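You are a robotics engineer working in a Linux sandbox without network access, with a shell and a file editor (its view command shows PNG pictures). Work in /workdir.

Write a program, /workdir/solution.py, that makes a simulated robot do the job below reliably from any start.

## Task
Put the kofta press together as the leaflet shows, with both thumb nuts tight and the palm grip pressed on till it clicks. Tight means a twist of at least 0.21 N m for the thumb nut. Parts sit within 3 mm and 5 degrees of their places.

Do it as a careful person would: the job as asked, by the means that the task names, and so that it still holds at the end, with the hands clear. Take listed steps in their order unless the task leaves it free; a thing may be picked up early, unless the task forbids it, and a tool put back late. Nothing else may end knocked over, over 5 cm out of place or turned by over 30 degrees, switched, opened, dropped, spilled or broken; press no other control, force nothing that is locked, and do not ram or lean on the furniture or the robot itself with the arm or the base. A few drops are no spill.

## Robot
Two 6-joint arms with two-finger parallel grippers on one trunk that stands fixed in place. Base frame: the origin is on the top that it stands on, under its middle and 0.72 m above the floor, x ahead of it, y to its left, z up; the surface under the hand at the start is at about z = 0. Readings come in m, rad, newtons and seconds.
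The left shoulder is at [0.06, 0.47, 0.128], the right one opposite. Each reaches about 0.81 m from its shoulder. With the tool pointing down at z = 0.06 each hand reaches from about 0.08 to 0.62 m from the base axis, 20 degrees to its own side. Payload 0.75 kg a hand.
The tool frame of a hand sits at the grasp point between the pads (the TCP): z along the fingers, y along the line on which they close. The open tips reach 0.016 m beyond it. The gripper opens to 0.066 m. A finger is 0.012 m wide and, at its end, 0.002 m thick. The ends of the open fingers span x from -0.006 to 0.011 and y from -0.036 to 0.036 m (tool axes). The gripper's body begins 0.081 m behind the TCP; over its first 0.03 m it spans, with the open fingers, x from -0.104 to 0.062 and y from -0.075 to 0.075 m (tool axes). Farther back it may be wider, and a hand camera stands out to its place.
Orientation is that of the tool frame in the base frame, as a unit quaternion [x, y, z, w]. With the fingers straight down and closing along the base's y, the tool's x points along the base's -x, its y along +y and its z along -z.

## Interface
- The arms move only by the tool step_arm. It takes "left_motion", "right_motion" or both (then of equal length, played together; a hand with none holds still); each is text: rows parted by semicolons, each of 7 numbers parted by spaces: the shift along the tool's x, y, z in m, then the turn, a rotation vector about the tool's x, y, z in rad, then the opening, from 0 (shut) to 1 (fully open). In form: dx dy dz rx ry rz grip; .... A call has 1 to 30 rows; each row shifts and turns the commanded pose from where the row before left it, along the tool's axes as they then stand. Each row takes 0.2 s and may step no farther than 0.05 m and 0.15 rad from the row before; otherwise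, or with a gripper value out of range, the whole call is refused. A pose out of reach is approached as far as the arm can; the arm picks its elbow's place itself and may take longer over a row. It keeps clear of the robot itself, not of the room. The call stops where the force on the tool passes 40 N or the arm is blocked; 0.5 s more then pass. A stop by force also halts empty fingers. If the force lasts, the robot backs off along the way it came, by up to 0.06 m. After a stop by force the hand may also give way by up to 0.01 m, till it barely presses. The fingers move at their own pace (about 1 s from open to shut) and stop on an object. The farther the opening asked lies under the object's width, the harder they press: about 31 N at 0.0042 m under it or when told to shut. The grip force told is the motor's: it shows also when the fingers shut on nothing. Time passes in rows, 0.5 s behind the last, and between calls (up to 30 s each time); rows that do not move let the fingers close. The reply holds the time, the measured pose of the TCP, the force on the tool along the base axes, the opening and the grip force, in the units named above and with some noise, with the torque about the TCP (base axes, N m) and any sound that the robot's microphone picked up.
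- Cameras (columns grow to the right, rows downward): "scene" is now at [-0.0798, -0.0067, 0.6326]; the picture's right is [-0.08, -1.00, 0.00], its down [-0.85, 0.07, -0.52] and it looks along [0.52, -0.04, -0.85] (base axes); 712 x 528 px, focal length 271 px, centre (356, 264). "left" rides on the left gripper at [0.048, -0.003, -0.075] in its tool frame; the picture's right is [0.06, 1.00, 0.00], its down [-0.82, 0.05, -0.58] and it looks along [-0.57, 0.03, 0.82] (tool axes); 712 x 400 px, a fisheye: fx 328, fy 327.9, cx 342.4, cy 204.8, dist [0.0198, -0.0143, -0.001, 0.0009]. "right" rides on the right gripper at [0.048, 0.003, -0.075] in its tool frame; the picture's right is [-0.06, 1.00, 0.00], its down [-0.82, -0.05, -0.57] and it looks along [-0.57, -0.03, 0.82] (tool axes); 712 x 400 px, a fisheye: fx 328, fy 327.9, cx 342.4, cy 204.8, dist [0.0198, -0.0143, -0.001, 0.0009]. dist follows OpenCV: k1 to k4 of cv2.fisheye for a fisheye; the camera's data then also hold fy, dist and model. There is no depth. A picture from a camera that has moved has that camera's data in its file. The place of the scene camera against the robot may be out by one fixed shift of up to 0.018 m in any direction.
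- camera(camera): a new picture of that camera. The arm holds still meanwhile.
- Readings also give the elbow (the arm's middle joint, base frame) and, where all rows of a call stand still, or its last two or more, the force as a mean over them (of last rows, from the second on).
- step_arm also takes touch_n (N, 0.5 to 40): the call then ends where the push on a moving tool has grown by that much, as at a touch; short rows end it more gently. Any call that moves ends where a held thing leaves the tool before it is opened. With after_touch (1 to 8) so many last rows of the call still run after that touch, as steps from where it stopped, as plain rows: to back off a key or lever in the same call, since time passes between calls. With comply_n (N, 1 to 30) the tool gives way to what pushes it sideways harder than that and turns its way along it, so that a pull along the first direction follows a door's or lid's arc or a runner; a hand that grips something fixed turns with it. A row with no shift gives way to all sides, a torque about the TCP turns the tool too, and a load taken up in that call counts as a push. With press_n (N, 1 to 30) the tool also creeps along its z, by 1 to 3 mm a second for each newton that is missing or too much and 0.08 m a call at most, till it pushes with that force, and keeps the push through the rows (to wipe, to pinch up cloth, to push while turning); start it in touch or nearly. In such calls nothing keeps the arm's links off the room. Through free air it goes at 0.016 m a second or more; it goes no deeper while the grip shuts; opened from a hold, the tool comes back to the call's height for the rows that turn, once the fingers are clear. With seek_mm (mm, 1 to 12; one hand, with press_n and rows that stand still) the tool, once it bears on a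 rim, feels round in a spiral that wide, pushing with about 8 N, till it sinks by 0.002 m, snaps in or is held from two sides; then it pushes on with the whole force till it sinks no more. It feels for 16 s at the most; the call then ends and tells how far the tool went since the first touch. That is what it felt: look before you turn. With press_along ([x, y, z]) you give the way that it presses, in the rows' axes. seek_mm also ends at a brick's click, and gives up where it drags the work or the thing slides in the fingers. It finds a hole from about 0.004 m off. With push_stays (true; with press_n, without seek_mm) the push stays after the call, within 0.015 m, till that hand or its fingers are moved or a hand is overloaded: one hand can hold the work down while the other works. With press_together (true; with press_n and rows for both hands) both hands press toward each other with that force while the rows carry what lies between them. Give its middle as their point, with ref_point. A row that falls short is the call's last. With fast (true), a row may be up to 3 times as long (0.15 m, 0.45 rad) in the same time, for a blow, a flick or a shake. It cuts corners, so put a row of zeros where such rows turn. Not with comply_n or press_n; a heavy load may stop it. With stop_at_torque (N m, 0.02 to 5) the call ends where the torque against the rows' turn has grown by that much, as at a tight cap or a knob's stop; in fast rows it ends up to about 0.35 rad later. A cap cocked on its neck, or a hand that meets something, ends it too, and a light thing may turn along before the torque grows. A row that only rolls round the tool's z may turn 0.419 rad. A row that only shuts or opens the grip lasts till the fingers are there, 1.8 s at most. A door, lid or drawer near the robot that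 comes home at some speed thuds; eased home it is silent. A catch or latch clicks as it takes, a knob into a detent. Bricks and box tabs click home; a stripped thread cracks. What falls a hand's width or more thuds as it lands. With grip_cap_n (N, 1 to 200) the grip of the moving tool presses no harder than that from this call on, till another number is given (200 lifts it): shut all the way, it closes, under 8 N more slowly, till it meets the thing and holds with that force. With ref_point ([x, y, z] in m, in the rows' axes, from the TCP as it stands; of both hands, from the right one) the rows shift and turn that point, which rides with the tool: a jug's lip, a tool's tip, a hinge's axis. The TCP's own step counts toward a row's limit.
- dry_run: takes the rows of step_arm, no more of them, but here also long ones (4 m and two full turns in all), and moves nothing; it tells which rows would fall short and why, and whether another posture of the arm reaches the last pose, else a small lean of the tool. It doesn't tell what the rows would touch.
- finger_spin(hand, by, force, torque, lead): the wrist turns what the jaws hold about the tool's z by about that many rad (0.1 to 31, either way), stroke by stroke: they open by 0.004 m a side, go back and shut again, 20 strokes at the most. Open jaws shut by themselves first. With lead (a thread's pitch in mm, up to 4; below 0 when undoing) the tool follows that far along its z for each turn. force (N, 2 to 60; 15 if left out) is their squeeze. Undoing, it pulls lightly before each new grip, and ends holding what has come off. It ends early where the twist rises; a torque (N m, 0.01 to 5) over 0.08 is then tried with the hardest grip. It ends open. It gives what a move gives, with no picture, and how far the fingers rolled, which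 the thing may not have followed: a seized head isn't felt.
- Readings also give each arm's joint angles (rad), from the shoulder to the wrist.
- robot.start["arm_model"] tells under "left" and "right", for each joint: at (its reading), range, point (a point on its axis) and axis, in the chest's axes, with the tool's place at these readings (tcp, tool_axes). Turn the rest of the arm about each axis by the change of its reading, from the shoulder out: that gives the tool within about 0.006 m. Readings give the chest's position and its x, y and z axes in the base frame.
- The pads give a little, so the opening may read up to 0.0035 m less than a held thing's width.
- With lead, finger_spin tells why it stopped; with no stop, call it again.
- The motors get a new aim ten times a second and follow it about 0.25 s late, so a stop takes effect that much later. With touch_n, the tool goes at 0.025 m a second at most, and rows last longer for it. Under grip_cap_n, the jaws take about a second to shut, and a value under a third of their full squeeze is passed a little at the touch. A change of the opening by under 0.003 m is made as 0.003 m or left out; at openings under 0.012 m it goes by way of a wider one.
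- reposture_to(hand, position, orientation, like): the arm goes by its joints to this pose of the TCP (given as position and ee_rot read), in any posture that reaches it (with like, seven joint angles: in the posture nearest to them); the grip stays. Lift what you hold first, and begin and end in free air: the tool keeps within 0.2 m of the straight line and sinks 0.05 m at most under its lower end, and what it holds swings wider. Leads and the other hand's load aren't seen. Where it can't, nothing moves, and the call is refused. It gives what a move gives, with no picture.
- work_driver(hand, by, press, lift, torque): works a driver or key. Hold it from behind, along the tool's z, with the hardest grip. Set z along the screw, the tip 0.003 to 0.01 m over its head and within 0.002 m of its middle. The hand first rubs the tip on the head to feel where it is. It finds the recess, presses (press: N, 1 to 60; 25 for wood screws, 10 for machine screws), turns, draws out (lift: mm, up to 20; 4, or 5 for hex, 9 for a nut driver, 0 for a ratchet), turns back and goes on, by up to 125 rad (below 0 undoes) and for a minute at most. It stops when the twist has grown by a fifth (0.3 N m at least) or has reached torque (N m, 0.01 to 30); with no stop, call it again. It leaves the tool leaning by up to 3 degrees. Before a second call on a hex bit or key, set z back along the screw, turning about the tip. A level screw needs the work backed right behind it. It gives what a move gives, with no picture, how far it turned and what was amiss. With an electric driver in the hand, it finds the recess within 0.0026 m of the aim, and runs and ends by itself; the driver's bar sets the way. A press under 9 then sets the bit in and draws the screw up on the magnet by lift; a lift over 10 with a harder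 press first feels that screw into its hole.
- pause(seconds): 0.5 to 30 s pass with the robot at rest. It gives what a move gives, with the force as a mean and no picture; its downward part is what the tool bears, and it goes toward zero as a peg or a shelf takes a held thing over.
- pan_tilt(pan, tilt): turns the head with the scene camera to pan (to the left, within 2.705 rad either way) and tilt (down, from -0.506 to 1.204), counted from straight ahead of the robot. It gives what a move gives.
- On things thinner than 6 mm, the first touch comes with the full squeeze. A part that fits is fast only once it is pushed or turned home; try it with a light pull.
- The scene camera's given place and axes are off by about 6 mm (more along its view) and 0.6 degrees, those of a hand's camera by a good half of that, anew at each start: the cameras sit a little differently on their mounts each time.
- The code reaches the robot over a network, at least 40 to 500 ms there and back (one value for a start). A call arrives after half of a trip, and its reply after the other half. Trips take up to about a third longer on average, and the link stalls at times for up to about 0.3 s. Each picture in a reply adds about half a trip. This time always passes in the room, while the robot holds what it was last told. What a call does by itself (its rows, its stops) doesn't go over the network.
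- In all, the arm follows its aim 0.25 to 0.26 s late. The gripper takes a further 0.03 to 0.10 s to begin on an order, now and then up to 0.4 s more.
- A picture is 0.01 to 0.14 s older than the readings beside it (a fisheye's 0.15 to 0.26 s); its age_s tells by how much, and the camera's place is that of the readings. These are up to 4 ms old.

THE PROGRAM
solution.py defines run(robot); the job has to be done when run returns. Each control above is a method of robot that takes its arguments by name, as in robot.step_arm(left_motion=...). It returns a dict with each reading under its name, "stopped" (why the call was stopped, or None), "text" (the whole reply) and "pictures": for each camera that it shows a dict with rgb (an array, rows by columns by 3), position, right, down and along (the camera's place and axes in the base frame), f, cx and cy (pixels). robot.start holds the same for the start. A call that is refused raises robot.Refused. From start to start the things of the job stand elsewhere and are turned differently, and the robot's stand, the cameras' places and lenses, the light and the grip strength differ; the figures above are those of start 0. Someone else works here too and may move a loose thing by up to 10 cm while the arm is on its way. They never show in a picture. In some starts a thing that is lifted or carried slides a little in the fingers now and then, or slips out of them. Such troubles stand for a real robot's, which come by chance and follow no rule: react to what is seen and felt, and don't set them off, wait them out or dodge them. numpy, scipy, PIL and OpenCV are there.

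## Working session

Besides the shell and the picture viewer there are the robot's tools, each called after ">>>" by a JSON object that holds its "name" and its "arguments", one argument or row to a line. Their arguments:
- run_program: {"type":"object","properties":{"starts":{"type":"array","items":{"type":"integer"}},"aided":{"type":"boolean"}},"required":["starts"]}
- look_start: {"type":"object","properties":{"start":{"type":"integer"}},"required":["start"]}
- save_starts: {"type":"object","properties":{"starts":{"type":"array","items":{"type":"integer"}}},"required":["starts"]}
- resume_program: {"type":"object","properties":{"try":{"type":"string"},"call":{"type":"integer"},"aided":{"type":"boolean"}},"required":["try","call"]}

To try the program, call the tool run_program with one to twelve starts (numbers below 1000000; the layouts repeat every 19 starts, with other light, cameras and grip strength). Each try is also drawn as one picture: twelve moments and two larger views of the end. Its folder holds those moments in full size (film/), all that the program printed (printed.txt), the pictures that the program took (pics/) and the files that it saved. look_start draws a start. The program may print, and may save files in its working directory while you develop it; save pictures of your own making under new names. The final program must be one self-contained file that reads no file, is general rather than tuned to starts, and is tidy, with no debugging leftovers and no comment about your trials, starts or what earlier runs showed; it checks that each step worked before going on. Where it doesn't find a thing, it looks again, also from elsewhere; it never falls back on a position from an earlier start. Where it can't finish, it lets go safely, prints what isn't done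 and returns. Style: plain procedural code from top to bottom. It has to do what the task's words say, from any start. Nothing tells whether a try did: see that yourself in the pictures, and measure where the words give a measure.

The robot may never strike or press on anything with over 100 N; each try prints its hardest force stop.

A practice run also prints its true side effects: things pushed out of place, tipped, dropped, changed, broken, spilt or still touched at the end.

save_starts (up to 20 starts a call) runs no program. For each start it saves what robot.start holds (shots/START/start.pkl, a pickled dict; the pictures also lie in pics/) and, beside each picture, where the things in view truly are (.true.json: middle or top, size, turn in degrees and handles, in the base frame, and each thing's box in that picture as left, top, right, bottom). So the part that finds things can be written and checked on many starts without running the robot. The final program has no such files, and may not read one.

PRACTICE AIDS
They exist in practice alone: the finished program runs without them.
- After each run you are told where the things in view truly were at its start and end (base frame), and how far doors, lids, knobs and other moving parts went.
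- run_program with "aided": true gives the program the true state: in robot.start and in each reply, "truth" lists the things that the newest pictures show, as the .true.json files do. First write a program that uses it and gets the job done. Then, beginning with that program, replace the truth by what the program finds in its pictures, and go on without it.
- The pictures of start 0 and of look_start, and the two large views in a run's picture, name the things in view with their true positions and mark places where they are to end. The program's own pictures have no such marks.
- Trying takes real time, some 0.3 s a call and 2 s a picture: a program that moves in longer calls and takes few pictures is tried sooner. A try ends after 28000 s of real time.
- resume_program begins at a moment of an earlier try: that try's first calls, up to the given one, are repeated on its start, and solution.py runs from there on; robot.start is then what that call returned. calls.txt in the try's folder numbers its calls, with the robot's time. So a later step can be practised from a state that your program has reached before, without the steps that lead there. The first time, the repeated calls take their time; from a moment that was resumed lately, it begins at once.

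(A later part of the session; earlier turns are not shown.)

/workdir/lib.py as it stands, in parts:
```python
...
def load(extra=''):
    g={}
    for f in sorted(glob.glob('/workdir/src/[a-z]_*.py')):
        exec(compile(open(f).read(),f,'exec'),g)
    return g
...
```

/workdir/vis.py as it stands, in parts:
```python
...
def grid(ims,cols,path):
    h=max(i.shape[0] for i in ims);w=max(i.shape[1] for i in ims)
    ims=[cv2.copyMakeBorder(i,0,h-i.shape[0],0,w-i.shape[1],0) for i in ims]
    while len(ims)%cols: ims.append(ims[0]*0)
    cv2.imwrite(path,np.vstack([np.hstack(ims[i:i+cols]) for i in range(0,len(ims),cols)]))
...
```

```bash
cd /workdir && cat src/h_plans.py src/i_skills.py src/k_job.py dev.py build.py resume.py lg.sh lib.py sh.py
```

```text
# ---------------------------------------------------------------- choosing grasps

PAD = shift(-3.5 * MM, 0, -10 * MM)  # from the middle of the pads to the TCP
GRASPS = {  # the width of each part where it is taken, and the heights on it where the pads may lie
    "cup": (50, (14, 17)), "sleeve": (20, (42, 34)), "cradle": (63, (4, 7)), "nozzle": (59, (37, 40)),
    "barrel": (51, (68,)), "piston": (10, (105,)), "guide": (56, (12, 14)), "yoke": (36, (7, 8.5)),
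    "nut": (30, (9.5, 12)), "grip": (38, (17, 20))}
BARS = ("cradle", "yoke")
YAWS = np.arange(24) * 15 * DEG
TILTS = np.array([0, 10, 20, 30, 40, 50, 60, -10, -20, -40, -50]) * DEG
HOVER, LIFT = 35 * MM, 45 * MM


def width_of(kind):
    return GRASPS[kind][0] * MM


def wide_for(kind):
    return min(FULL_OPENING, width_of(kind) + 16 * MM)


def strain(q):
    """How awkward a posture is."""
    return 1.5 * max(0, 1 - q[2]) + max(0, q[2] - 2.3) + 0.15 * abs(q[3]) + 0.06 * abs(q[5]) + max(0, 0.6 - q[4])


def cheapest(hand, options, opening, things):
    """Of options (cost, tool poses, result), the cost and result of the best that the arm can pass through freely."""
    ranked = []
    for cost, poses, result in options:
        qs = list(itertools.takewhile(lambda q: q is not None, (reachable(hand, T) for T in poses)))
        if len(qs) == len(poses) and np.ptp(qs, axis=0).max() < 1.5:
            ranked.append((cost + max(map(strain, qs)), qs, result))
    balls, best = hand_balls(opening), (np.inf, None)
    least = np.where(np.r_[balls[:, 2] > 0, [False] * 7], 0.3 * MM, 4 * MM)
    for cost, qs, result in sorted(ranked, key=lambda option: option[0]):
        if cost >= best[0]:
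            break
        world = np.array([arm_balls(hand, q, balls) for q in qs])
        if (np.minimum(gaps(world, things), world[..., 2] - world[..., 3]) > least).all() and (
                fixed_gaps(world) > 0.02).all():
            free = gaps(world + [0, 0, 15 * MM, 0], things).min()
            best = min(best, (cost + max(0, 1 - free / (15 * MM)), result), key=lambda option: option[0])
    return best


def fits_hand(kind, hold):
    """Whether the open hand goes round a part with the tool at hold in the part's frame."""
    return gaps(carried(hand_balls(wide_for(kind)), hold), [(np.eye(4), kind)]).min() > 0.5 * MM


def lowering(T, rise, drop=0.0):
    """The poses on the straight way down to drop above T, from rise above it."""
    return [moved(T, UP * up) for up in np.linspace(rise, drop, int((rise - drop) / 0.02) + 2)]


def rise_over(place, seated):
    """How far above its seat the tool begins to lower a part."""
    rise = place.entries[0] + 20 * MM
    return max(rise, ROD_TOP + 36 * MM - seated[2, 3]) if place.holder else rise


def goal_of(place):
    return pose_of(place.holder) @ place.pose if place.holder else place.pose


def plan_place(hand, name, hold, places):
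    """The best way to set a part down with the tool at hold in its frame: (cost, (place, spin, drop))."""
    kind, options = W.things[name].kind, []
    for place in places:
        goal = goal_of(place)
        for spin in (0, np.pi) if kind in BARS and place.holder else YAWS:
            seated = goal @ turn("z", spin) @ hold
            for drop in (0.0, 0.02, 0.035, 0.048) if kind == "sleeve" and place.holder else (0.0,):
                poses = lowering(seated, rise_over(place, seated), drop)
                options.append((place.cost + 15 * drop, poses, (place, spin, drop)))
    return cheapest(hand, options, wide_for(kind), obstacles([name]))


def plan_pick(hand, name, holds):
    """The best of the holds to take a part with: (cost, hold)."""
    T, kind = pose_of(name), W.things[name].kind
    options = [(3 * max(0, abs((T @ hold)[2, 1]) - 0.05), [T @ hold @ shift(z=-HOVER), T @ hold @ shift(z=-HOVER / 2), T @ hold,
                                                           moved(T @ hold, UP * LIFT)], hold) for hold in holds]
    return cheapest(hand, options, wide_for(kind), obstacles([name]))


def plan_carry(name, places, tilts=TILTS, hands=SIDE):
    """The best way for one hand to take a part to one of the places: (cost, hand, hold), or None."""
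    kind, best = W.things[name].kind, None
    for hand, tilt, (rank, height) in itertools.product(hands, tilts, enumerate(GRASPS[kind][1])):
        start = 0.5 * abs(tilt) + 0.4 * rank
        holds = [shift(z=height * MM) @ pointing(yaw, tilt) @ PAD for yaw in YAWS]
        for alike in [holds[k::12] for k in range(12)] if kind in BARS else [holds]:
            if (best and start >= best[0]) or not fits_hand(kind, alike[0]):
                continue
            cost, hold = plan_pick(hand, name, alike)
            if hold is not None and not (best and start + cost >= best[0]):
                cost += start + plan_place(hand, name, hold, places)[0]
                if cost < (best[0] if best else np.inf):
                    best = cost, hand, hold
    return best


# ---------------------------------------------------------------- picking and setting down

def look(hand, *names):
    """Takes a picture with a hand and fits the base, what the hand holds and the named things. Returns those found."""
    view, held = picture(hand), W.arm[hand].held
    found = [name for name in dict.fromkeys(["base", *names]) if (fit_thing(view, name) or 0) >= 0.45]
    if held and (fit_thing(view, held) or 0) >= 0.45:
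        found.append(held)
    return found


def pad_height(hold):
    return (hold @ inverse(PAD))[2, 3]


def pick(hand, name, hold):
    arm, kind = W.arm[hand], W.things[name].kind
    park(other_hand(hand))
    arm.grip = FULL_OPENING

    def grasp(back=0.0):
        return pose_of(name) @ hold @ shift(z=-back)

    travel(hand, grasp(HOVER))
    loosen(name, spread_of(2, 0, 0, 1))
    if name not in look(hand, name):
        raise Trouble(f"the {name} is not where it was")
    arm.grip = wide_for(kind)
    for back in (25 * MM, 18 * MM):
        steer(hand, grasp(back))
    look(hand, name)
    for back in (14, 12, 11, 10, 9.5):
        miss = steer(hand, grasp(back * MM))
        if abs(miss[:3] @ grasp()[:3, 1]) < 0.2 * (arm.grip - width_of(kind)):
            break
    for back in (4 * MM, 0):
        miss = steer(hand, grasp(back))
    set_grip(hand, 0)
    if abs(arm.opening - width_of(kind)) > 4 * MM:
        raise Trouble(f"the {name} is not between the fingers")
    local = inverse(tool_pose(hand)) @ pose_of(name)
    pads = apply(local, UP * pad_height(hold))
    local = moved(local @ shift(z=pad_height(hold)), [0, -pads[1], 0]) @ shift(z=-pad_height(hold))
    put(name, local, [1 * MM, 0.4 * MM, 1 * MM, 0.7 * DEG, 2 * DEG, 2 * DEG], hand, pad_height(hold))
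    arm.held, arm.pads = name, pad_height(hold)
    steer(hand, moved(tool_pose(hand), UP * LIFT), learn=0)
    look(hand)


def set_down(hand, places):
    arm = W.arm[hand]
    name = arm.held
    kind = W.things[name].kind
    way = plan_place(hand, name, inverse(local_pose(name, W.x)), places)[1]
    if way is None:
        raise Trouble(f"no way to set the {name} down")
    place, spin, drop = way

    def above(height):
        return moved(goal_of(place) @ turn("z", spin) @ inverse(local_pose(name, W.x)), UP * height)

    top = rise_over(place, above(0))
    travel(hand, above(top))
    look(hand)
    entry = place.entries[0]
    for height in np.arange(top, entry + 12 * MM, -0.04)[1:]:
        steer(hand, above(height))
    steer(hand, above(entry + 12 * MM))
    steer(hand, above(entry + 8 * MM))
    look(hand)
    for height in (6, 5, 4, 3.5, 3, 2.5, 2):
        miss = steer(hand, above(entry + height * MM))
        if np.hypot(*miss[:2]) < 0.7 * MM:
            break
    look(hand)
    height = entry
    while height > drop:
        near = any(-8 * MM < height - e < 12 * MM for e in place.entries)
        height = max(drop, height - (4 * MM if near else 12 * MM))
        miss = steer(hand, above(height), learn=0 if near else 0.3)
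        if miss[2] < -6 * MM:
            look(hand)
            raise Trouble(f"the {name} is stuck")
    steer(hand, above(drop - 1.5 * MM), learn=0)
    look(hand)
    if kind == "nut":
        for _ in range(8):
            r = note(W.robot.finger_spin(hand=hand, by=31, force=15, torque=0.3, lead=1.25))
            log(r["text"].split("\n")[-3:], r["stopped"], {k: v for k, v in r.items() if "left" not in k and "right" not in k and k not in ("text", "truth")}, tool_pose(hand)[:3, 3] - above(0)[:3, 3])
            arm.aim = arm.read
            if r["stopped"]:
                break
    relax(hand)
    set_grip(hand, wide_for(kind))
    put(name, place.pose @ turn("z", spin), spread_of(1.5, 2, 1.5, 1), place.holder, arm.pads)
    arm.held = None
    T = tool_pose(hand)
    steer(hand, moved(T, UP * 0.03))
    look(hand, name)
    steer(hand, moved(T, UP * max(0.03, top - drop)), pace=0.02, learn=0)


# ---------------------------------------------------------------- the job

# Each part, its place on the base (along the rods' line, and height), and the heights where it meets an opening.
STEPS = [("cup", 0, 16, (22,)), ("sleeve", -62, 16, (193,)), ("sleeve 2", 62, 16, (193,)), ("cradle", 0, 66, (193,)),
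         ("nozzle", 0, 46, (74, 52)), ("barrel", 0, 78, (90,)), ("piston", 0, 78, (158,)),
         ("guide", 0, 151, (210, 198, 158)), ("yoke", 0, 168, (210, 198, 193)), ("nut", -62, 192, (193,)),
         ("nut 2", 62, 192, (193,)), ("grip", 0, 205, (210,))]


def calibrate(hand):
    centre = pose_of("base")[:3, 3] + UP * 0.05
    for yaw, tilt in ((0, 10), (45, 10), (-45, 10), (0, 35)):
        for more, far in itertools.product((0, 10, 20), (0.34, 0.4)):
            T = looking_at(hand, centre, far, outward(hand, centre) + yaw * DEG, (tilt + more) * DEG)
            q = reachable(hand, T)
            if q is not None and room(hand, [q], hand_balls(FULL_OPENING), obstacles())[0] > 0.04:
                travel(hand, T)
                view = picture(hand)
                fit_fingers(view)
                if fit_thing(view, "base", 0.55) >= 0.55:
                    fit_near_things(view)
                break
    park(hand)


def run(robot):
    begin(robot)
    survey()
    for hand in SIDE:
        calibrate(hand)
    for name, x, z, entries in STEPS:
        places = [SimpleNamespace(holder="base", pose=shift(x * MM, 0, z * MM), cost=0.0,
                                  entries=[(entry - z) * MM for entry in entries])]
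        plan = plan_carry(name, places, [0.0] if name.startswith("nut") else TILTS)
        if plan is None:
            log("NO PLAN", name)
            continue
        pick(plan[1], name, plan[2])
        set_down(plan[1], places)
    for hand in SIDE:
        park(hand)


# ================================================================ dev harness (not part of the solution)
import pickle, time, traceback, os
KIND={'press base':'base','drip cup':'cup','leg sleeve':'sleeve','ring cradle':'cradle','brass nozzle':'nozzle','steel barrel':'barrel','piston':'piston','barrel guide':'guide','yoke bar':'yoke','thumb nut':'nut','palm grip':'grip','wooden rest':'rest','drying board':'board','leaflet':'leaflet'}
D=SimpleNamespace(lines=[],n=0,calls=0,truth=None,depth=0,t0=time.time(),view=None,fits=[],shots=[],cpu=time.process_time())
np.set_printoptions(precision=1,suppress=True,linewidth=200)
def log(*a):
    flush_view()
    D.lines.append(f"{D.calls:4d} "+' '*D.depth+' '.join(str(x) for x in a))
def m6(v): return np.r_[np.asarray(v[:3])/MM,np.asarray(v[3:])/DEG]
def flush_view():
    if D.view is None: return
    v,D.view=D.view,None
    D.lines.append(f"{D.calls:4d} "+' '*D.depth+f"pic {D.n} {v.camera} "+' '.join(D.fits))
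    im=v.image.clip(0,255).astype(np.uint8)[:,:,::-1].copy()
    for n in v.tried:
        if n not in W.things: continue
        T=pose_of(n); e=thing_edges(v,W.things[n].kind,T,[o for o in W.things if o!=n])
        if len(e[0])==0: continue
        px,nr,_=project_edges(v,inverse(eye_pose(v,W.x))@T,e); off,w=match_edges(v,px,nr,e[4],1.2)
        for p,o,ww in zip(px,off,w): cv2.circle(im,tuple(int(round(c*16)) for c in p),10,(255,255,0) if ww>0.5 and abs(o)<1.2 else (255,0,255),-1,cv2.LINE_AA,4)
    cv2.putText(im,str(D.n),(5,15),0,0.5,(0,255,255)); cv2.imwrite(f'o{D.n:03d}.jpg',im)
class Spy:
    def __init__(s,r): s.r=r; s.start=r.start; s.Refused=r.Refused; D.truth=r.start.get('truth')
    def __getattr__(s,k):
        def f(**a):
            flush_view()
            r=getattr(s.r,k)(**a); D.calls+=1
            if k=='camera':
                D.n+=1; D.truth=r.get('truth')
                D.shots.append(dict(n=D.n,camera=a['camera'],pic={q:(cv2.imencode('.png',z)[1] if q=='rgb' else z) for q,z in r['pictures'][a['camera']].items()},truth=D.truth,state=state()))
            else:
                extra=[l for l in r['text'].split('\n') if not l.startswith(('clock','left_','right_','chest','head','left joints','right joints'))]
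                if extra or r['stopped']: log('>>',k,r['stopped'],extra)
            return r
        return f
def state():
    import copy
    return copy.deepcopy({k:(v.astype(np.float64) if k=='P' else v) for k,v in vars(W).items() if k not in('robot','reply')})
def vs_truth(n):
    if not D.truth: return ''
    k=W.things[n].kind; T=pose_of(n)
    ts=[t for t in D.truth if KIND.get(t['name'])==k]
    if not ts: return ''
    c=apply(T,[0,0,HALF[k]*MM]); t=min(ts,key=lambda t:np.linalg.norm(c-t['centre']))
    return ' e%s t%.0f/%s'%(str(np.rint((c-t['centre'])/MM).astype(int)).replace('  ',' '),lean(T)/DEG,t['tilt'])
HALF=dict(base=96.5,cup=10,sleeve=25,cradle=4,nozzle=22,barrel=40,piston=66,guide=8.5,yoke=4,nut=7,grip=13.5,rest=8,board=22,leaflet=132)
def wrap_fn(name,before=None,after=None):
    if name not in globals(): return
    f=globals()[name]
    def g(*a,**k):
        if before: log(before(*a,**k)); D.depth+=1
        try: r=f(*a,**k)
        except Trouble as e:
            if before: log('TROUBLE',e)
            raise
        finally:
            if before: D.depth-=1
        if after:
            t=after(r,*a,**k)
            if t: log(t)
        return r
    globals()[name]=g
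def _pic(r,*a,**k): D.view=r; r.tried=[]; D.fits=[]
def _fit(r,v,n,*a,**k):
    if r is not None and D.view is v:
        v.tried.append(n); D.fits.append(f"{n}:{r:.2f}"+vs_truth(n)+(' L'+str(m6(W.x[W.slot[n]])) if W.things[n].holder else '')+';')
def ang(T): return f"tilt {np.degrees(np.arccos(-T[2,2])):.0f}"
wrap_fn('picture',after=_pic); wrap_fn('fit_thing',after=_fit)
wrap_fn('steer',after=lambda r,h,g,*a,**k:f"steer z={g[2,3]/MM:.1f} miss {m6(r)} trim {np.rint(W.arm[h].trim/MM).astype(int)} Fz {W.arm[h].force[2]}")
wrap_fn('set_grip',after=lambda r,h,o,**k:f"grip {o/MM:.0f} -> {W.arm[h].opening/MM:.1f} {W.arm[h].squeeze}N")
wrap_fn('travel',after=lambda r,h,g,**k:f"travel {h} {g[:3,3]/MM} {ang(g)} miss {m6(miss_of(h,g))[:3]}")
wrap_fn('pick',before=lambda h,n,hold,*a:f"PICK {n} {h} {ang(hold)} q={joints(h,pose_of(n)@hold)} cpu {time.process_time()-D.cpu:.0f} real {time.time()-D.t0:.0f}")
for _n in ('set_down','survey','calibrate','drag','relay','tighten','press_grip','recover','bring_base','assemble','put_aside'):
    wrap_fn(_n,before=(lambda n:lambda *a,**k:n.upper()+' '+' '.join(x for x in a if isinstance(x,str)))(_n))
if 'survey' not in globals():
    def survey():
        for t in W.robot.start['truth']:
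            k=KIND[t['name']]; n=k if k not in W.things else k+' 2'
            put(n,shift(t['centre'][0],t['centre'][1],t['foot_top_z'][0])@turn('z',t['yaw']*DEG),spread_of(3,0.2,0.05,1))
        for h in SIDE: park(h)
        picture('scene')
_run=run
def run(robot):
    try: _run(Spy(robot))
    except Exception: log(traceback.format_exc()); print(traceback.format_exc()[-90:])
    finally:
        log('END cpu',time.process_time()-D.cpu,'real',time.time()-D.t0)
        open('log.txt','w').write('\n'.join(D.lines)+'\n'); pickle.dump(D.shots,open('shots.pkl','wb'))
import glob,sys
src=''.join(open(f).read() for f in sorted(glob.glob('/workdir/src/[a-z]_*.py')))
if 'final' not in sys.argv: src+=open('/workdir/dev.py').read()
compile(src,'solution.py','exec')
open('/workdir/solution.py','w').write(src); print(len(src.split('\n')),'lines')
"""resume.py run pic file : builds solution.py that restores the state of that picture and runs file's body()"""
import sys,glob,pickle,base64,zlib,lib
src=''.join(open(f).read() for f in sorted(glob.glob('/workdir/src/[a-z]_*.py')))
s=lib.shots(sys.argv[1])[int(sys.argv[2])-1]['state']
s['P']=s['P'].astype('float64')
blob=base64.b64encode(zlib.compress(pickle.dumps(s))).decode()
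src+=f'''
import pickle,base64,zlib
def run(robot):
    vars(W).update(pickle.loads(zlib.decompress(base64.b64decode("{blob}")))); W.robot=robot
    body()
'''+open(sys.argv[3]).read()+open('/workdir/dev.py').read()
open('/workdir/solution.py','w').write(src)
line=[l for l in open(glob.glob(f'/workdir/runs/{sys.argv[1]}*/log.txt')[0]) if f' pic {sys.argv[2]} ' in l][0]
print('call',line.split()[0])
#!/bin/bash
# lg.sh run [from-pattern] [lines] [grep-v]
f=$(ls -d /workdir/runs/$1*|head -1)/log.txt
sed -n "/${2:-.}/,\$p" $f | grep -Ev "${4:-XXXX}" | grep -Ev '^ *(File|~|\^|try:|raise)' | sed 's/  */ /g; s/\[ /[/g; s/ \]/]/g; s/ t0\/0//g' | cut -c1-${5:-200} | head -${3:-60}
"""dev: loads src/*.py into one namespace"""
import glob,pickle,cv2,numpy as np
def load(extra=''):
    g={}
    for f in sorted(glob.glob('/workdir/src/[a-z]_*.py')):
        exec(compile(open(f).read(),f,'exec'),g)
    return g
KIND={'press base':'base','drip cup':'cup','leg sleeve':'sleeve','ring cradle':'cradle','brass nozzle':'nozzle','steel barrel':'barrel','piston':'piston','barrel guide':'guide','yoke bar':'yoke','thumb nut':'nut','palm grip':'grip','wooden rest':'rest','drying board':'board','leaflet':'leaflet'}
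def overlay(g,view,names,scale=1,im=None):
    W=g['W']
    if im is None:
        im=cv2.resize(view.image.clip(0,255).astype(np.uint8)[:,:,::-1].copy(),None,fx=scale,fy=scale,interpolation=cv2.INTER_CUBIC)
    for n in names:
        T=g['pose_of'](n); e=g['thing_edges'](view,W.things[n].kind,T,[o for o in W.things if o!=n])
        if len(e[0])==0: continue
        M=np.linalg.inv(g['eye_pose'](view,W.x))@T
        px,nr,_=g['project_edges'](view,M,e)
        off,w=g['match_edges'](view,px,nr,e[4],1.2)
        for p,o,ww in zip(px,off,w):
            c=(255,255,0) if ww>0.5 and abs(o)<1.2 else (255,0,255)
            cv2.circle(im,tuple(int(round(v*16)) for v in (p+0.5)*scale-0.5),12,c,-1,cv2.LINE_AA,4)
    return im
_cache={}
def shots(run):
    if run not in _cache: _cache[run]=pickle.load(open(glob.glob(f'/workdir/runs/{run}*/shots.pkl')[0],'rb'))
    return _cache[run]
def restore(g,run,n):
    import copy
    s=shots(run)[n-1]; vars(g['W']).update(copy.deepcopy(s['state']))
    pic={**s['pic'],'rgb':cv2.imdecode(s['pic']['rgb'],cv2.IMREAD_UNCHANGED)}
    return g['make_view'](s['camera'],pic),s
"""sh.py run n1 n2 ... : sheet of overlay pictures (turned upright)"""
import sys,glob,cv2,vis
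d=glob.glob(f'/workdir/runs/{sys.argv[1]}*')[0]
ns=[a for a in sys.argv[2:] if a.isdigit()]
ims=[cv2.imread(f'{d}/o{int(n):03d}.jpg') for n in ns]
if 'c' in sys.argv: ims=[i[:330,170:520] for i in ims]
vis.grid(ims,min(len(ims),4 if 'c' in sys.argv else 2),'/workdir/v/a.png')
```

```bash
cd /workdir && cat solution.py | tail -50; cut -c1-220 runs/012_start0/log.txt | tail -40; ls runs runs/012_start0
```

```text
def vs_truth(n):
    if not D.truth: return ''
    k=W.things[n].kind; T=pose_of(n)
    ts=[t for t in D.truth if KIND.get(t['name'])==k]
    if not ts: return ''
    c=apply(T,[0,0,HALF[k]*MM]); t=min(ts,key=lambda t:np.linalg.norm(c-t['centre']))
    return ' e%s t%.0f/%s'%(str(np.rint((c-t['centre'])/MM).astype(int)).replace('  ',' '),lean(T)/DEG,t['tilt'])
HALF=dict(base=96.5,cup=10,sleeve=25,cradle=4,nozzle=22,barrel=40,piston=66,guide=8.5,yoke=4,nut=7,grip=13.5,rest=8,board=22,leaflet=132)
def wrap_fn(name,before=None,after=None):
    if name not in globals(): return
    f=globals()[name]
    def g(*a,**k):
        if before: log(before(*a,**k)); D.depth+=1
        try: r=f(*a,**k)
        except Trouble as e:
            if before: log('TROUBLE',e)
            raise
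        finally:
            if before: D.depth-=1
        if after:
            t=after(r,*a,**k)
            if t: log(t)
        return r
    globals()[name]=g
def _pic(r,*a,**k): D.view=r; r.tried=[]; D.fits=[]
def _fit(r,v,n,*a,**k):
    if r is not None and D.view is v:
        v.tried.append(n); D.fits.append(f"{n}:{r:.2f}"+vs_truth(n)+(' L'+str(m6(W.x[W.slot[n]])) if W.things[n].holder else '')+';')
def ang(T): return f"tilt {np.degrees(np.arccos(-T[2,2])):.0f}"
wrap_fn('picture',after=_pic); wrap_fn('fit_thing',after=_fit)
wrap_fn('steer',after=lambda r,h,g,*a,**k:f"steer z={g[2,3]/MM:.1f} miss {m6(r)} trim {np.rint(W.arm[h].trim/MM).astype(int)} Fz {W.arm[h].force[2]}")
wrap_fn('set_grip',after=lambda r,h,o,**k:f"grip {o/MM:.0f} -> {W.arm[h].opening/MM:.1f} {W.arm[h].squeeze}N")
wrap_fn('travel',after=lambda r,h,g,**k:f"travel {h} {g[:3,3]/MM} {ang(g)} miss {m6(miss_of(h,g))[:3]}")
wrap_fn('pick',before=lambda h,n,hold,*a:f"PICK {n} {h} {ang(hold)} q={joints(h,pose_of(n)@hold)} cpu {time.process_time()-D.cpu:.0f} real {time.time()-D.t0:.0f}")
for _n in ('set_down','survey','calibrate','drag','relay','tighten','press_grip','recover','bring_base','assemble','put_aside'):
    wrap_fn(_n,before=(lambda n:lambda *a,**k:n.upper()+' '+' '.join(x for x in a if isinstance(x,str)))(_n))
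if 'survey' not in globals():
    def survey():
        for t in W.robot.start['truth']:
            k=KIND[t['name']]; n=k if k not in W.things else k+' 2'
            put(n,shift(t['centre'][0],t['centre'][1],t['foot_top_z'][0])@turn('z',t['yaw']*DEG),spread_of(3,0.2,0.05,1))
        for h in SIDE: park(h)
        picture('scene')
_run=run
def run(robot):
    try: _run(Spy(robot))
    except Exception: log(traceback.format_exc()); print(traceback.format_exc()[-90:])
    finally:
        log('END cpu',time.process_time()-D.cpu,'real',time.time()-D.t0)
        open('log.txt','w').write('\n'.join(D.lines)+'\n'); pickle.dump(D.shots,open('shots.pkl','wb'))
   2 pic 1 right base:0.86 e[-1 0 0] t0/0; piston:0.66 e[0 0 1] t1/1 L[-2.8  0.2  3.2  0.2 -2.   0.3];
   2 z 266.3156048936181
   3 steer z=269.3 miss [ 1.   0.4  2.9  0.5 -0.1 -0.2] trim [ 0 -8  7  0 -5  3] Fz -4.0
   4 pic 2 right base:0.73 e[-1 0 0] t0/0; piston:0.66 e[0 0 1] t1/1 L[-3.   0.2  3.4  0.2 -2.1  0.3];
   5 steer z=267.2 miss [-0.2  1.2  0.7  0.2  0.  -0.1] trim [ 0 -8  7  0 -5  3] Fz 3.4
   6 steer z=264.2 miss [-0.2  1.2 -2.2 -0.2  0.1  0.1] trim [ 0 -8  7  0 -5  3] Fz 4.1
   7 steer z=261.2 miss [-0.7  0.9 -5.1 -0.5  0.4  0.1] trim [ 0 -8  7  0 -5  3] Fz 6.1
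   8 pic 3 right base:0.74 e[-1 0 0] t0/0; piston:0.65 e[ 0 -1 1] t1/1 L[ 0.   0.2  0.  -0.   0.   0. ];
   9 steer z=258.2 miss [-0.5  1.2 -8.  -0.9  0.5  0. ] trim [ 0 -8  7  0 -5  3] Fz 4.9
  10 steer z=255.2 miss [ -0.6   1.2 -11.   -0.9   0.5   0.1] trim [ 0 -8  7  0 -5  3] Fz 8.4
  11 steer z=251.2 miss [ -0.5   1.3 -14.8  -1.3   0.7  -0. ] trim [ 0 -8  7  0 -5  3] Fz 10.7
  12 steer z=245.2 miss [ -0.6   0.8 -17.5  -1.6   0.9  -0. ] trim [ 0 -8  7  0 -5  3] Fz 10.9
  13 pic 4 right base:0.82 e[-1 0 0] t0/0; piston:0.70 e[ 1 -1 1] t2/1 L[-0.   0.2 -0.  -0.  -0.   0. ];
  15 grip 26 -> 25.5 0.1N
  16 pic 5 right base:0.87 e[-1 0 0] t0/0; piston:0.14 e[1 0 0] t2/0 L[-0.   0.2 -0.  -0.  -0.   0. ];
  16 END cpu 1.484742499 real 592.998616695404
runs:
002_start0
003_start0
004_start0
005_start0
005_start1
006_start0
007_start0
008_start0
009_start0
010_start16
011_start0
012_start0

runs/012_start0:
calls.txt
film
film.png
log.txt
o001.jpg
o002.jpg
o003.jpg
o004.jpg
o005.jpg
pics
printed.txt
shots.pkl
solution.py
```

View /workdir/start0/pics/000_scene.png

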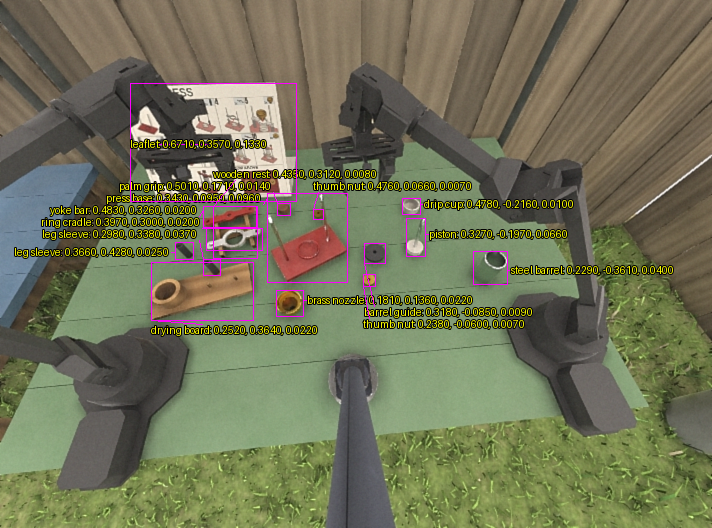

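```bash
cd /workdir && ls v old pics | head -80; cat x1.py; cat vis.py; cat shots/0/pics/000_scene.true.json | python -c "
import json,sys
d=json.load(sys.stdin)
d=d if isinstance(d,list) else d.get('things',d)
for t in d[:3]: print(t)"
```

```text
old:
cal004.pkl
cal004b.pkl
cal1.py
cal2.py
cal3.py
cal4.py
cal5.py
cal6.py
fing.py
head0.py
kin.py
sheet.py

pics:

v:
a.png
b.png
sheet0.png
sheet1.png
sheet2.png
sheet3.png
sheet4.png
def body():
    h='right'; arm=W.arm[h]
    relax(h); look(h)
    T0=tool_pose(h); log('z',T0[2,3]/MM)
    steer(h,moved(T0,UP*0.003),learn=0); look(h)
    # upright again, centred on the base
    put('piston',W.things['piston'].anchor,spread_of(0.3,0.3,0.1,0.1),h)
    def above(z): return moved(pose_of('base')@shift(z=z*MM)@turn('z',heading(inverse(pose_of('base'))@pose_of('piston')))@inverse(local_pose('piston',W.x)),0)
    for z in (152,149,146,143,140,136,130,120,110,100,90,82,78,75):
        m=steer(h,above(z),learn=0)
        if z in(146,130,75): look(h)
        if m[2]<-0.015: break
    relax(h); set_grip(h,0.026); look(h)
import cv2,numpy as np,pickle
def grid(ims,cols,path):
    h=max(i.shape[0] for i in ims);w=max(i.shape[1] for i in ims)
    ims=[cv2.copyMakeBorder(i,0,h-i.shape[0],0,w-i.shape[1],0) for i in ims]
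    while len(ims)%cols: ims.append(ims[0]*0)
    cv2.imwrite(path,np.vstack([np.hstack(ims[i:i+cols]) for i in range(0,len(ims),cols)]))
def project(c,P):
    P=np.atleast_2d(P)-c['position']
    X,Y,Z=P@c['right'],P@c['down'],P@c['along']
    if 'dist' not in c: return np.stack([c['f']*X/Z+c['cx'],c['f']*Y/Z+c['cy']],-1)
    r=np.hypot(X,Y)+1e-12;t=np.arctan2(r,Z);k=c['dist'];t2=t*t
    d=t*(1+t2*(k[0]+t2*(k[1]+t2*(k[2]+t2*k[3]))))/r
    return np.stack([c['f']*X*d+c['cx'],c['fy']*Y*d+c['cy']],-1)
def crop(im,c,r,s):
    M=np.array([[s,0,s*(r-c[0])],[0,s,s*(r-c[1])]],float)
    return cv2.warpAffine(im,M,(int(2*r*s),int(2*r*s)),flags=cv2.INTER_CUBIC)
{'name': 'press base', 'centre': [0.343, 0.095, 0.096], 'size': [0.18, 0.11, 0.193], 'yaw': 116.0, 'tilt': 0, 'foot_top_z': [0.0, 0.193], 'box': [267, 193, 347, 282]}
{'name': 'drip cup', 'centre': [0.478, -0.216, 0.01], 'size': [0.05, 0.05, 0.02], 'yaw': -94.0, 'tilt': 0, 'foot_top_z': [0.0, 0.02], 'box': [402, 198, 420, 214]}
{'name': 'leg sleeve', 'centre': [0.366, 0.428, 0.025], 'size': [0.02, 0.02, 0.05], 'yaw': 159.0, 'tilt': 0, 'foot_top_z': [0.0, 0.05], 'box': [175, 242, 193, 259]}
```

```bash
cd /workdir && ls runs/002_start0/pics runs/003_start0/pics | head -60; cat explore1.py | head -60
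```

```text
runs/002_start0/pics:
000_left.json
000_left.png
000_right.json
000_right.png
000_scene.json
000_scene.png
002_left.json
002_left.png
004_left.json
004_left.png
007_left.json
007_left.png
009_left.json
009_left.png
011_left.json
011_left.png
014_left.json
014_left.png
016_left.json
016_left.png
021_scene.json
021_scene.png

runs/003_start0/pics:
000_left.json
000_left.png
000_right.json
000_right.png
000_scene.json
000_scene.png
003_left.json
003_left.png
006_left.json
006_left.png
008_left.json
008_left.png
010_left.json
010_left.png
013_left.json
013_left.png
015_left.json
015_left.png
017_left.json
017_left.png
019_left.json
019_left.png
022_left.json
022_left.png
024_left.json
024_left.png
026_left.json
026_left.png
028_left.json
028_left.png
032_left.json
032_left.png
034_left.json
034_left.png
037_left.json
import pickle
KIND={'press base':'base','drip cup':'cup','leg sleeve':'sleeve','ring cradle':'cradle','brass nozzle':'nozzle','steel barrel':'barrel','piston':'piston','barrel guide':'guide','yoke bar':'yoke','thumb nut':'nut','palm grip':'grip','wooden rest':'rest','drying board':'board','leaflet':'leaflet'}
SHAPES['leaflet']=[block(420,193,0,265)]
LOG=[]
def shot(h,tag):
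    r=W.robot.camera(camera=h)
    LOG.append(dict(tag=tag,h=h,pic=r['pictures'][h],r={k:v for k,v in W.reply.items() if k!='pictures'}))
    return make_view(h,r['pictures'][h])
def run(robot):
    try: body(robot)
    finally: pickle.dump(LOG,open('log.pkl','wb'))
def look(h,name,point,d,tilt,dyaws,margin=0.012):
    for dy in dyaws:
        T=looking_at(h,point,d,outward(h,point)+dy*DEG,tilt*DEG)
        q=reachable(h,T)
        if q is None or room(h,[q],hand_balls(FULL_OPENING),obstacles())[0]<margin: continue
        try: travel(h,T)
        except Trouble as e: print(e); continue
        v=shot(h,name)
        if sum(l['h']==h for l in LOG)<3: fit_fingers(v)
        for n in dict.fromkeys(['base',name,'cup','guide','yoke','cradle','sleeve','sleeve2']): fit_thing(v,n,0.55)
        return True
    print('no view',name,tilt,d)
def body(robot):
    begin(robot)
    import json
    for t in TRUTH:
        k=KIND[t['name']]; n=k if k not in W.things else k+'2'
        put(n,k,shift(t['centre'][0],t['centre'][1],t['foot_top_z'][0])@turn('z',t['yaw']*DEG),[1*MM,1*MM,0.3*MM,0.001,0.001,0.01])
    park('left');park('right'); shot('scene','scene')
    for h in SIDE:
        c=pose_of('base')[:3,3]
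        for tilt,dy in ((0,(0,20,-20)),(10,(50,40,30)),(10,(-50,-40,-30)),(30,(0,20,-20))):
            look(h,'base',c+[0,0,0.06],0.33,tilt,dy,0.03)
        names=dict(left=[('nozzle',22),('sleeve',25),('cradle',4),('yoke',4),('grip',14),('board',20),('base',20),('base',180)],right=[('nut2',7),('guide',9),('piston',10),('piston',120),('cup',10),('barrel',60),('nut',7)])[h]
        for n,z in names:
            p=apply(pose_of(n),[ROD_X if z==180 else 0,0,z*MM])
            for tilt,dys in ((42,(0,20,-20,40,-40,60,-60)),(20,(40,-40,20,-20,0,60,-60)),(-20,(0,30,-30,60,-60,90,-90,130,-130))):
                for d in ((0.125,0.15,0.18) if n!='board' else (0.22,)):
                    if look(h,n,p,d,tilt,dys,0.008): break
        park(h)
    # drag the base by a rod
    h='right'; B=pose_of('base'); rod=min((apply(B,[s*ROD_X,0,0.045]) for s in(-1,1)),key=lambda p:p[1])
    T=shift(*rod)@pointing(outward(h,rod)+0.2,55*DEG)@shift(-0.004,0,-0.006)
    print('room',room(h,[joints(h,T)],hand_balls(0.04),obstacles()))
    set_grip(h,0.04); travel(h,T@shift(0,0,-0.06)); send(h,[as_read(h,T)],pace=0.015); shot(h,'pre')
    set_grip(h,0); print(W.arm[h].opening); shot(h,'held')
    for k in range(1,9):
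        print(send(h,[as_read(h,moved(T,np.array([0.002,-0.01,0])*k))],pace=0.005),((W.arm[h].read-W.arm[h].aim)[:3,3]*1000).round(1),W.arm[h].force,W.arm[h].opening)
    shot(h,'dragged'); W.arm[h].aim=W.arm[h].aim
    send(h,[W.arm[h].read]);set_grip(h,0.04); send(h,[W.arm[h].aim@shift(0,0,-0.07)]); shot(h,'after')
```

```bash
cd /workdir && python -c "
import cv2,vis,glob
ims=[cv2.imread(f) for f in sorted(glob.glob('runs/002_start0/pics/*left.png'))[1:5]]
vis.grid(ims,2,'v/a.png')"
```

```text
(no output)
```

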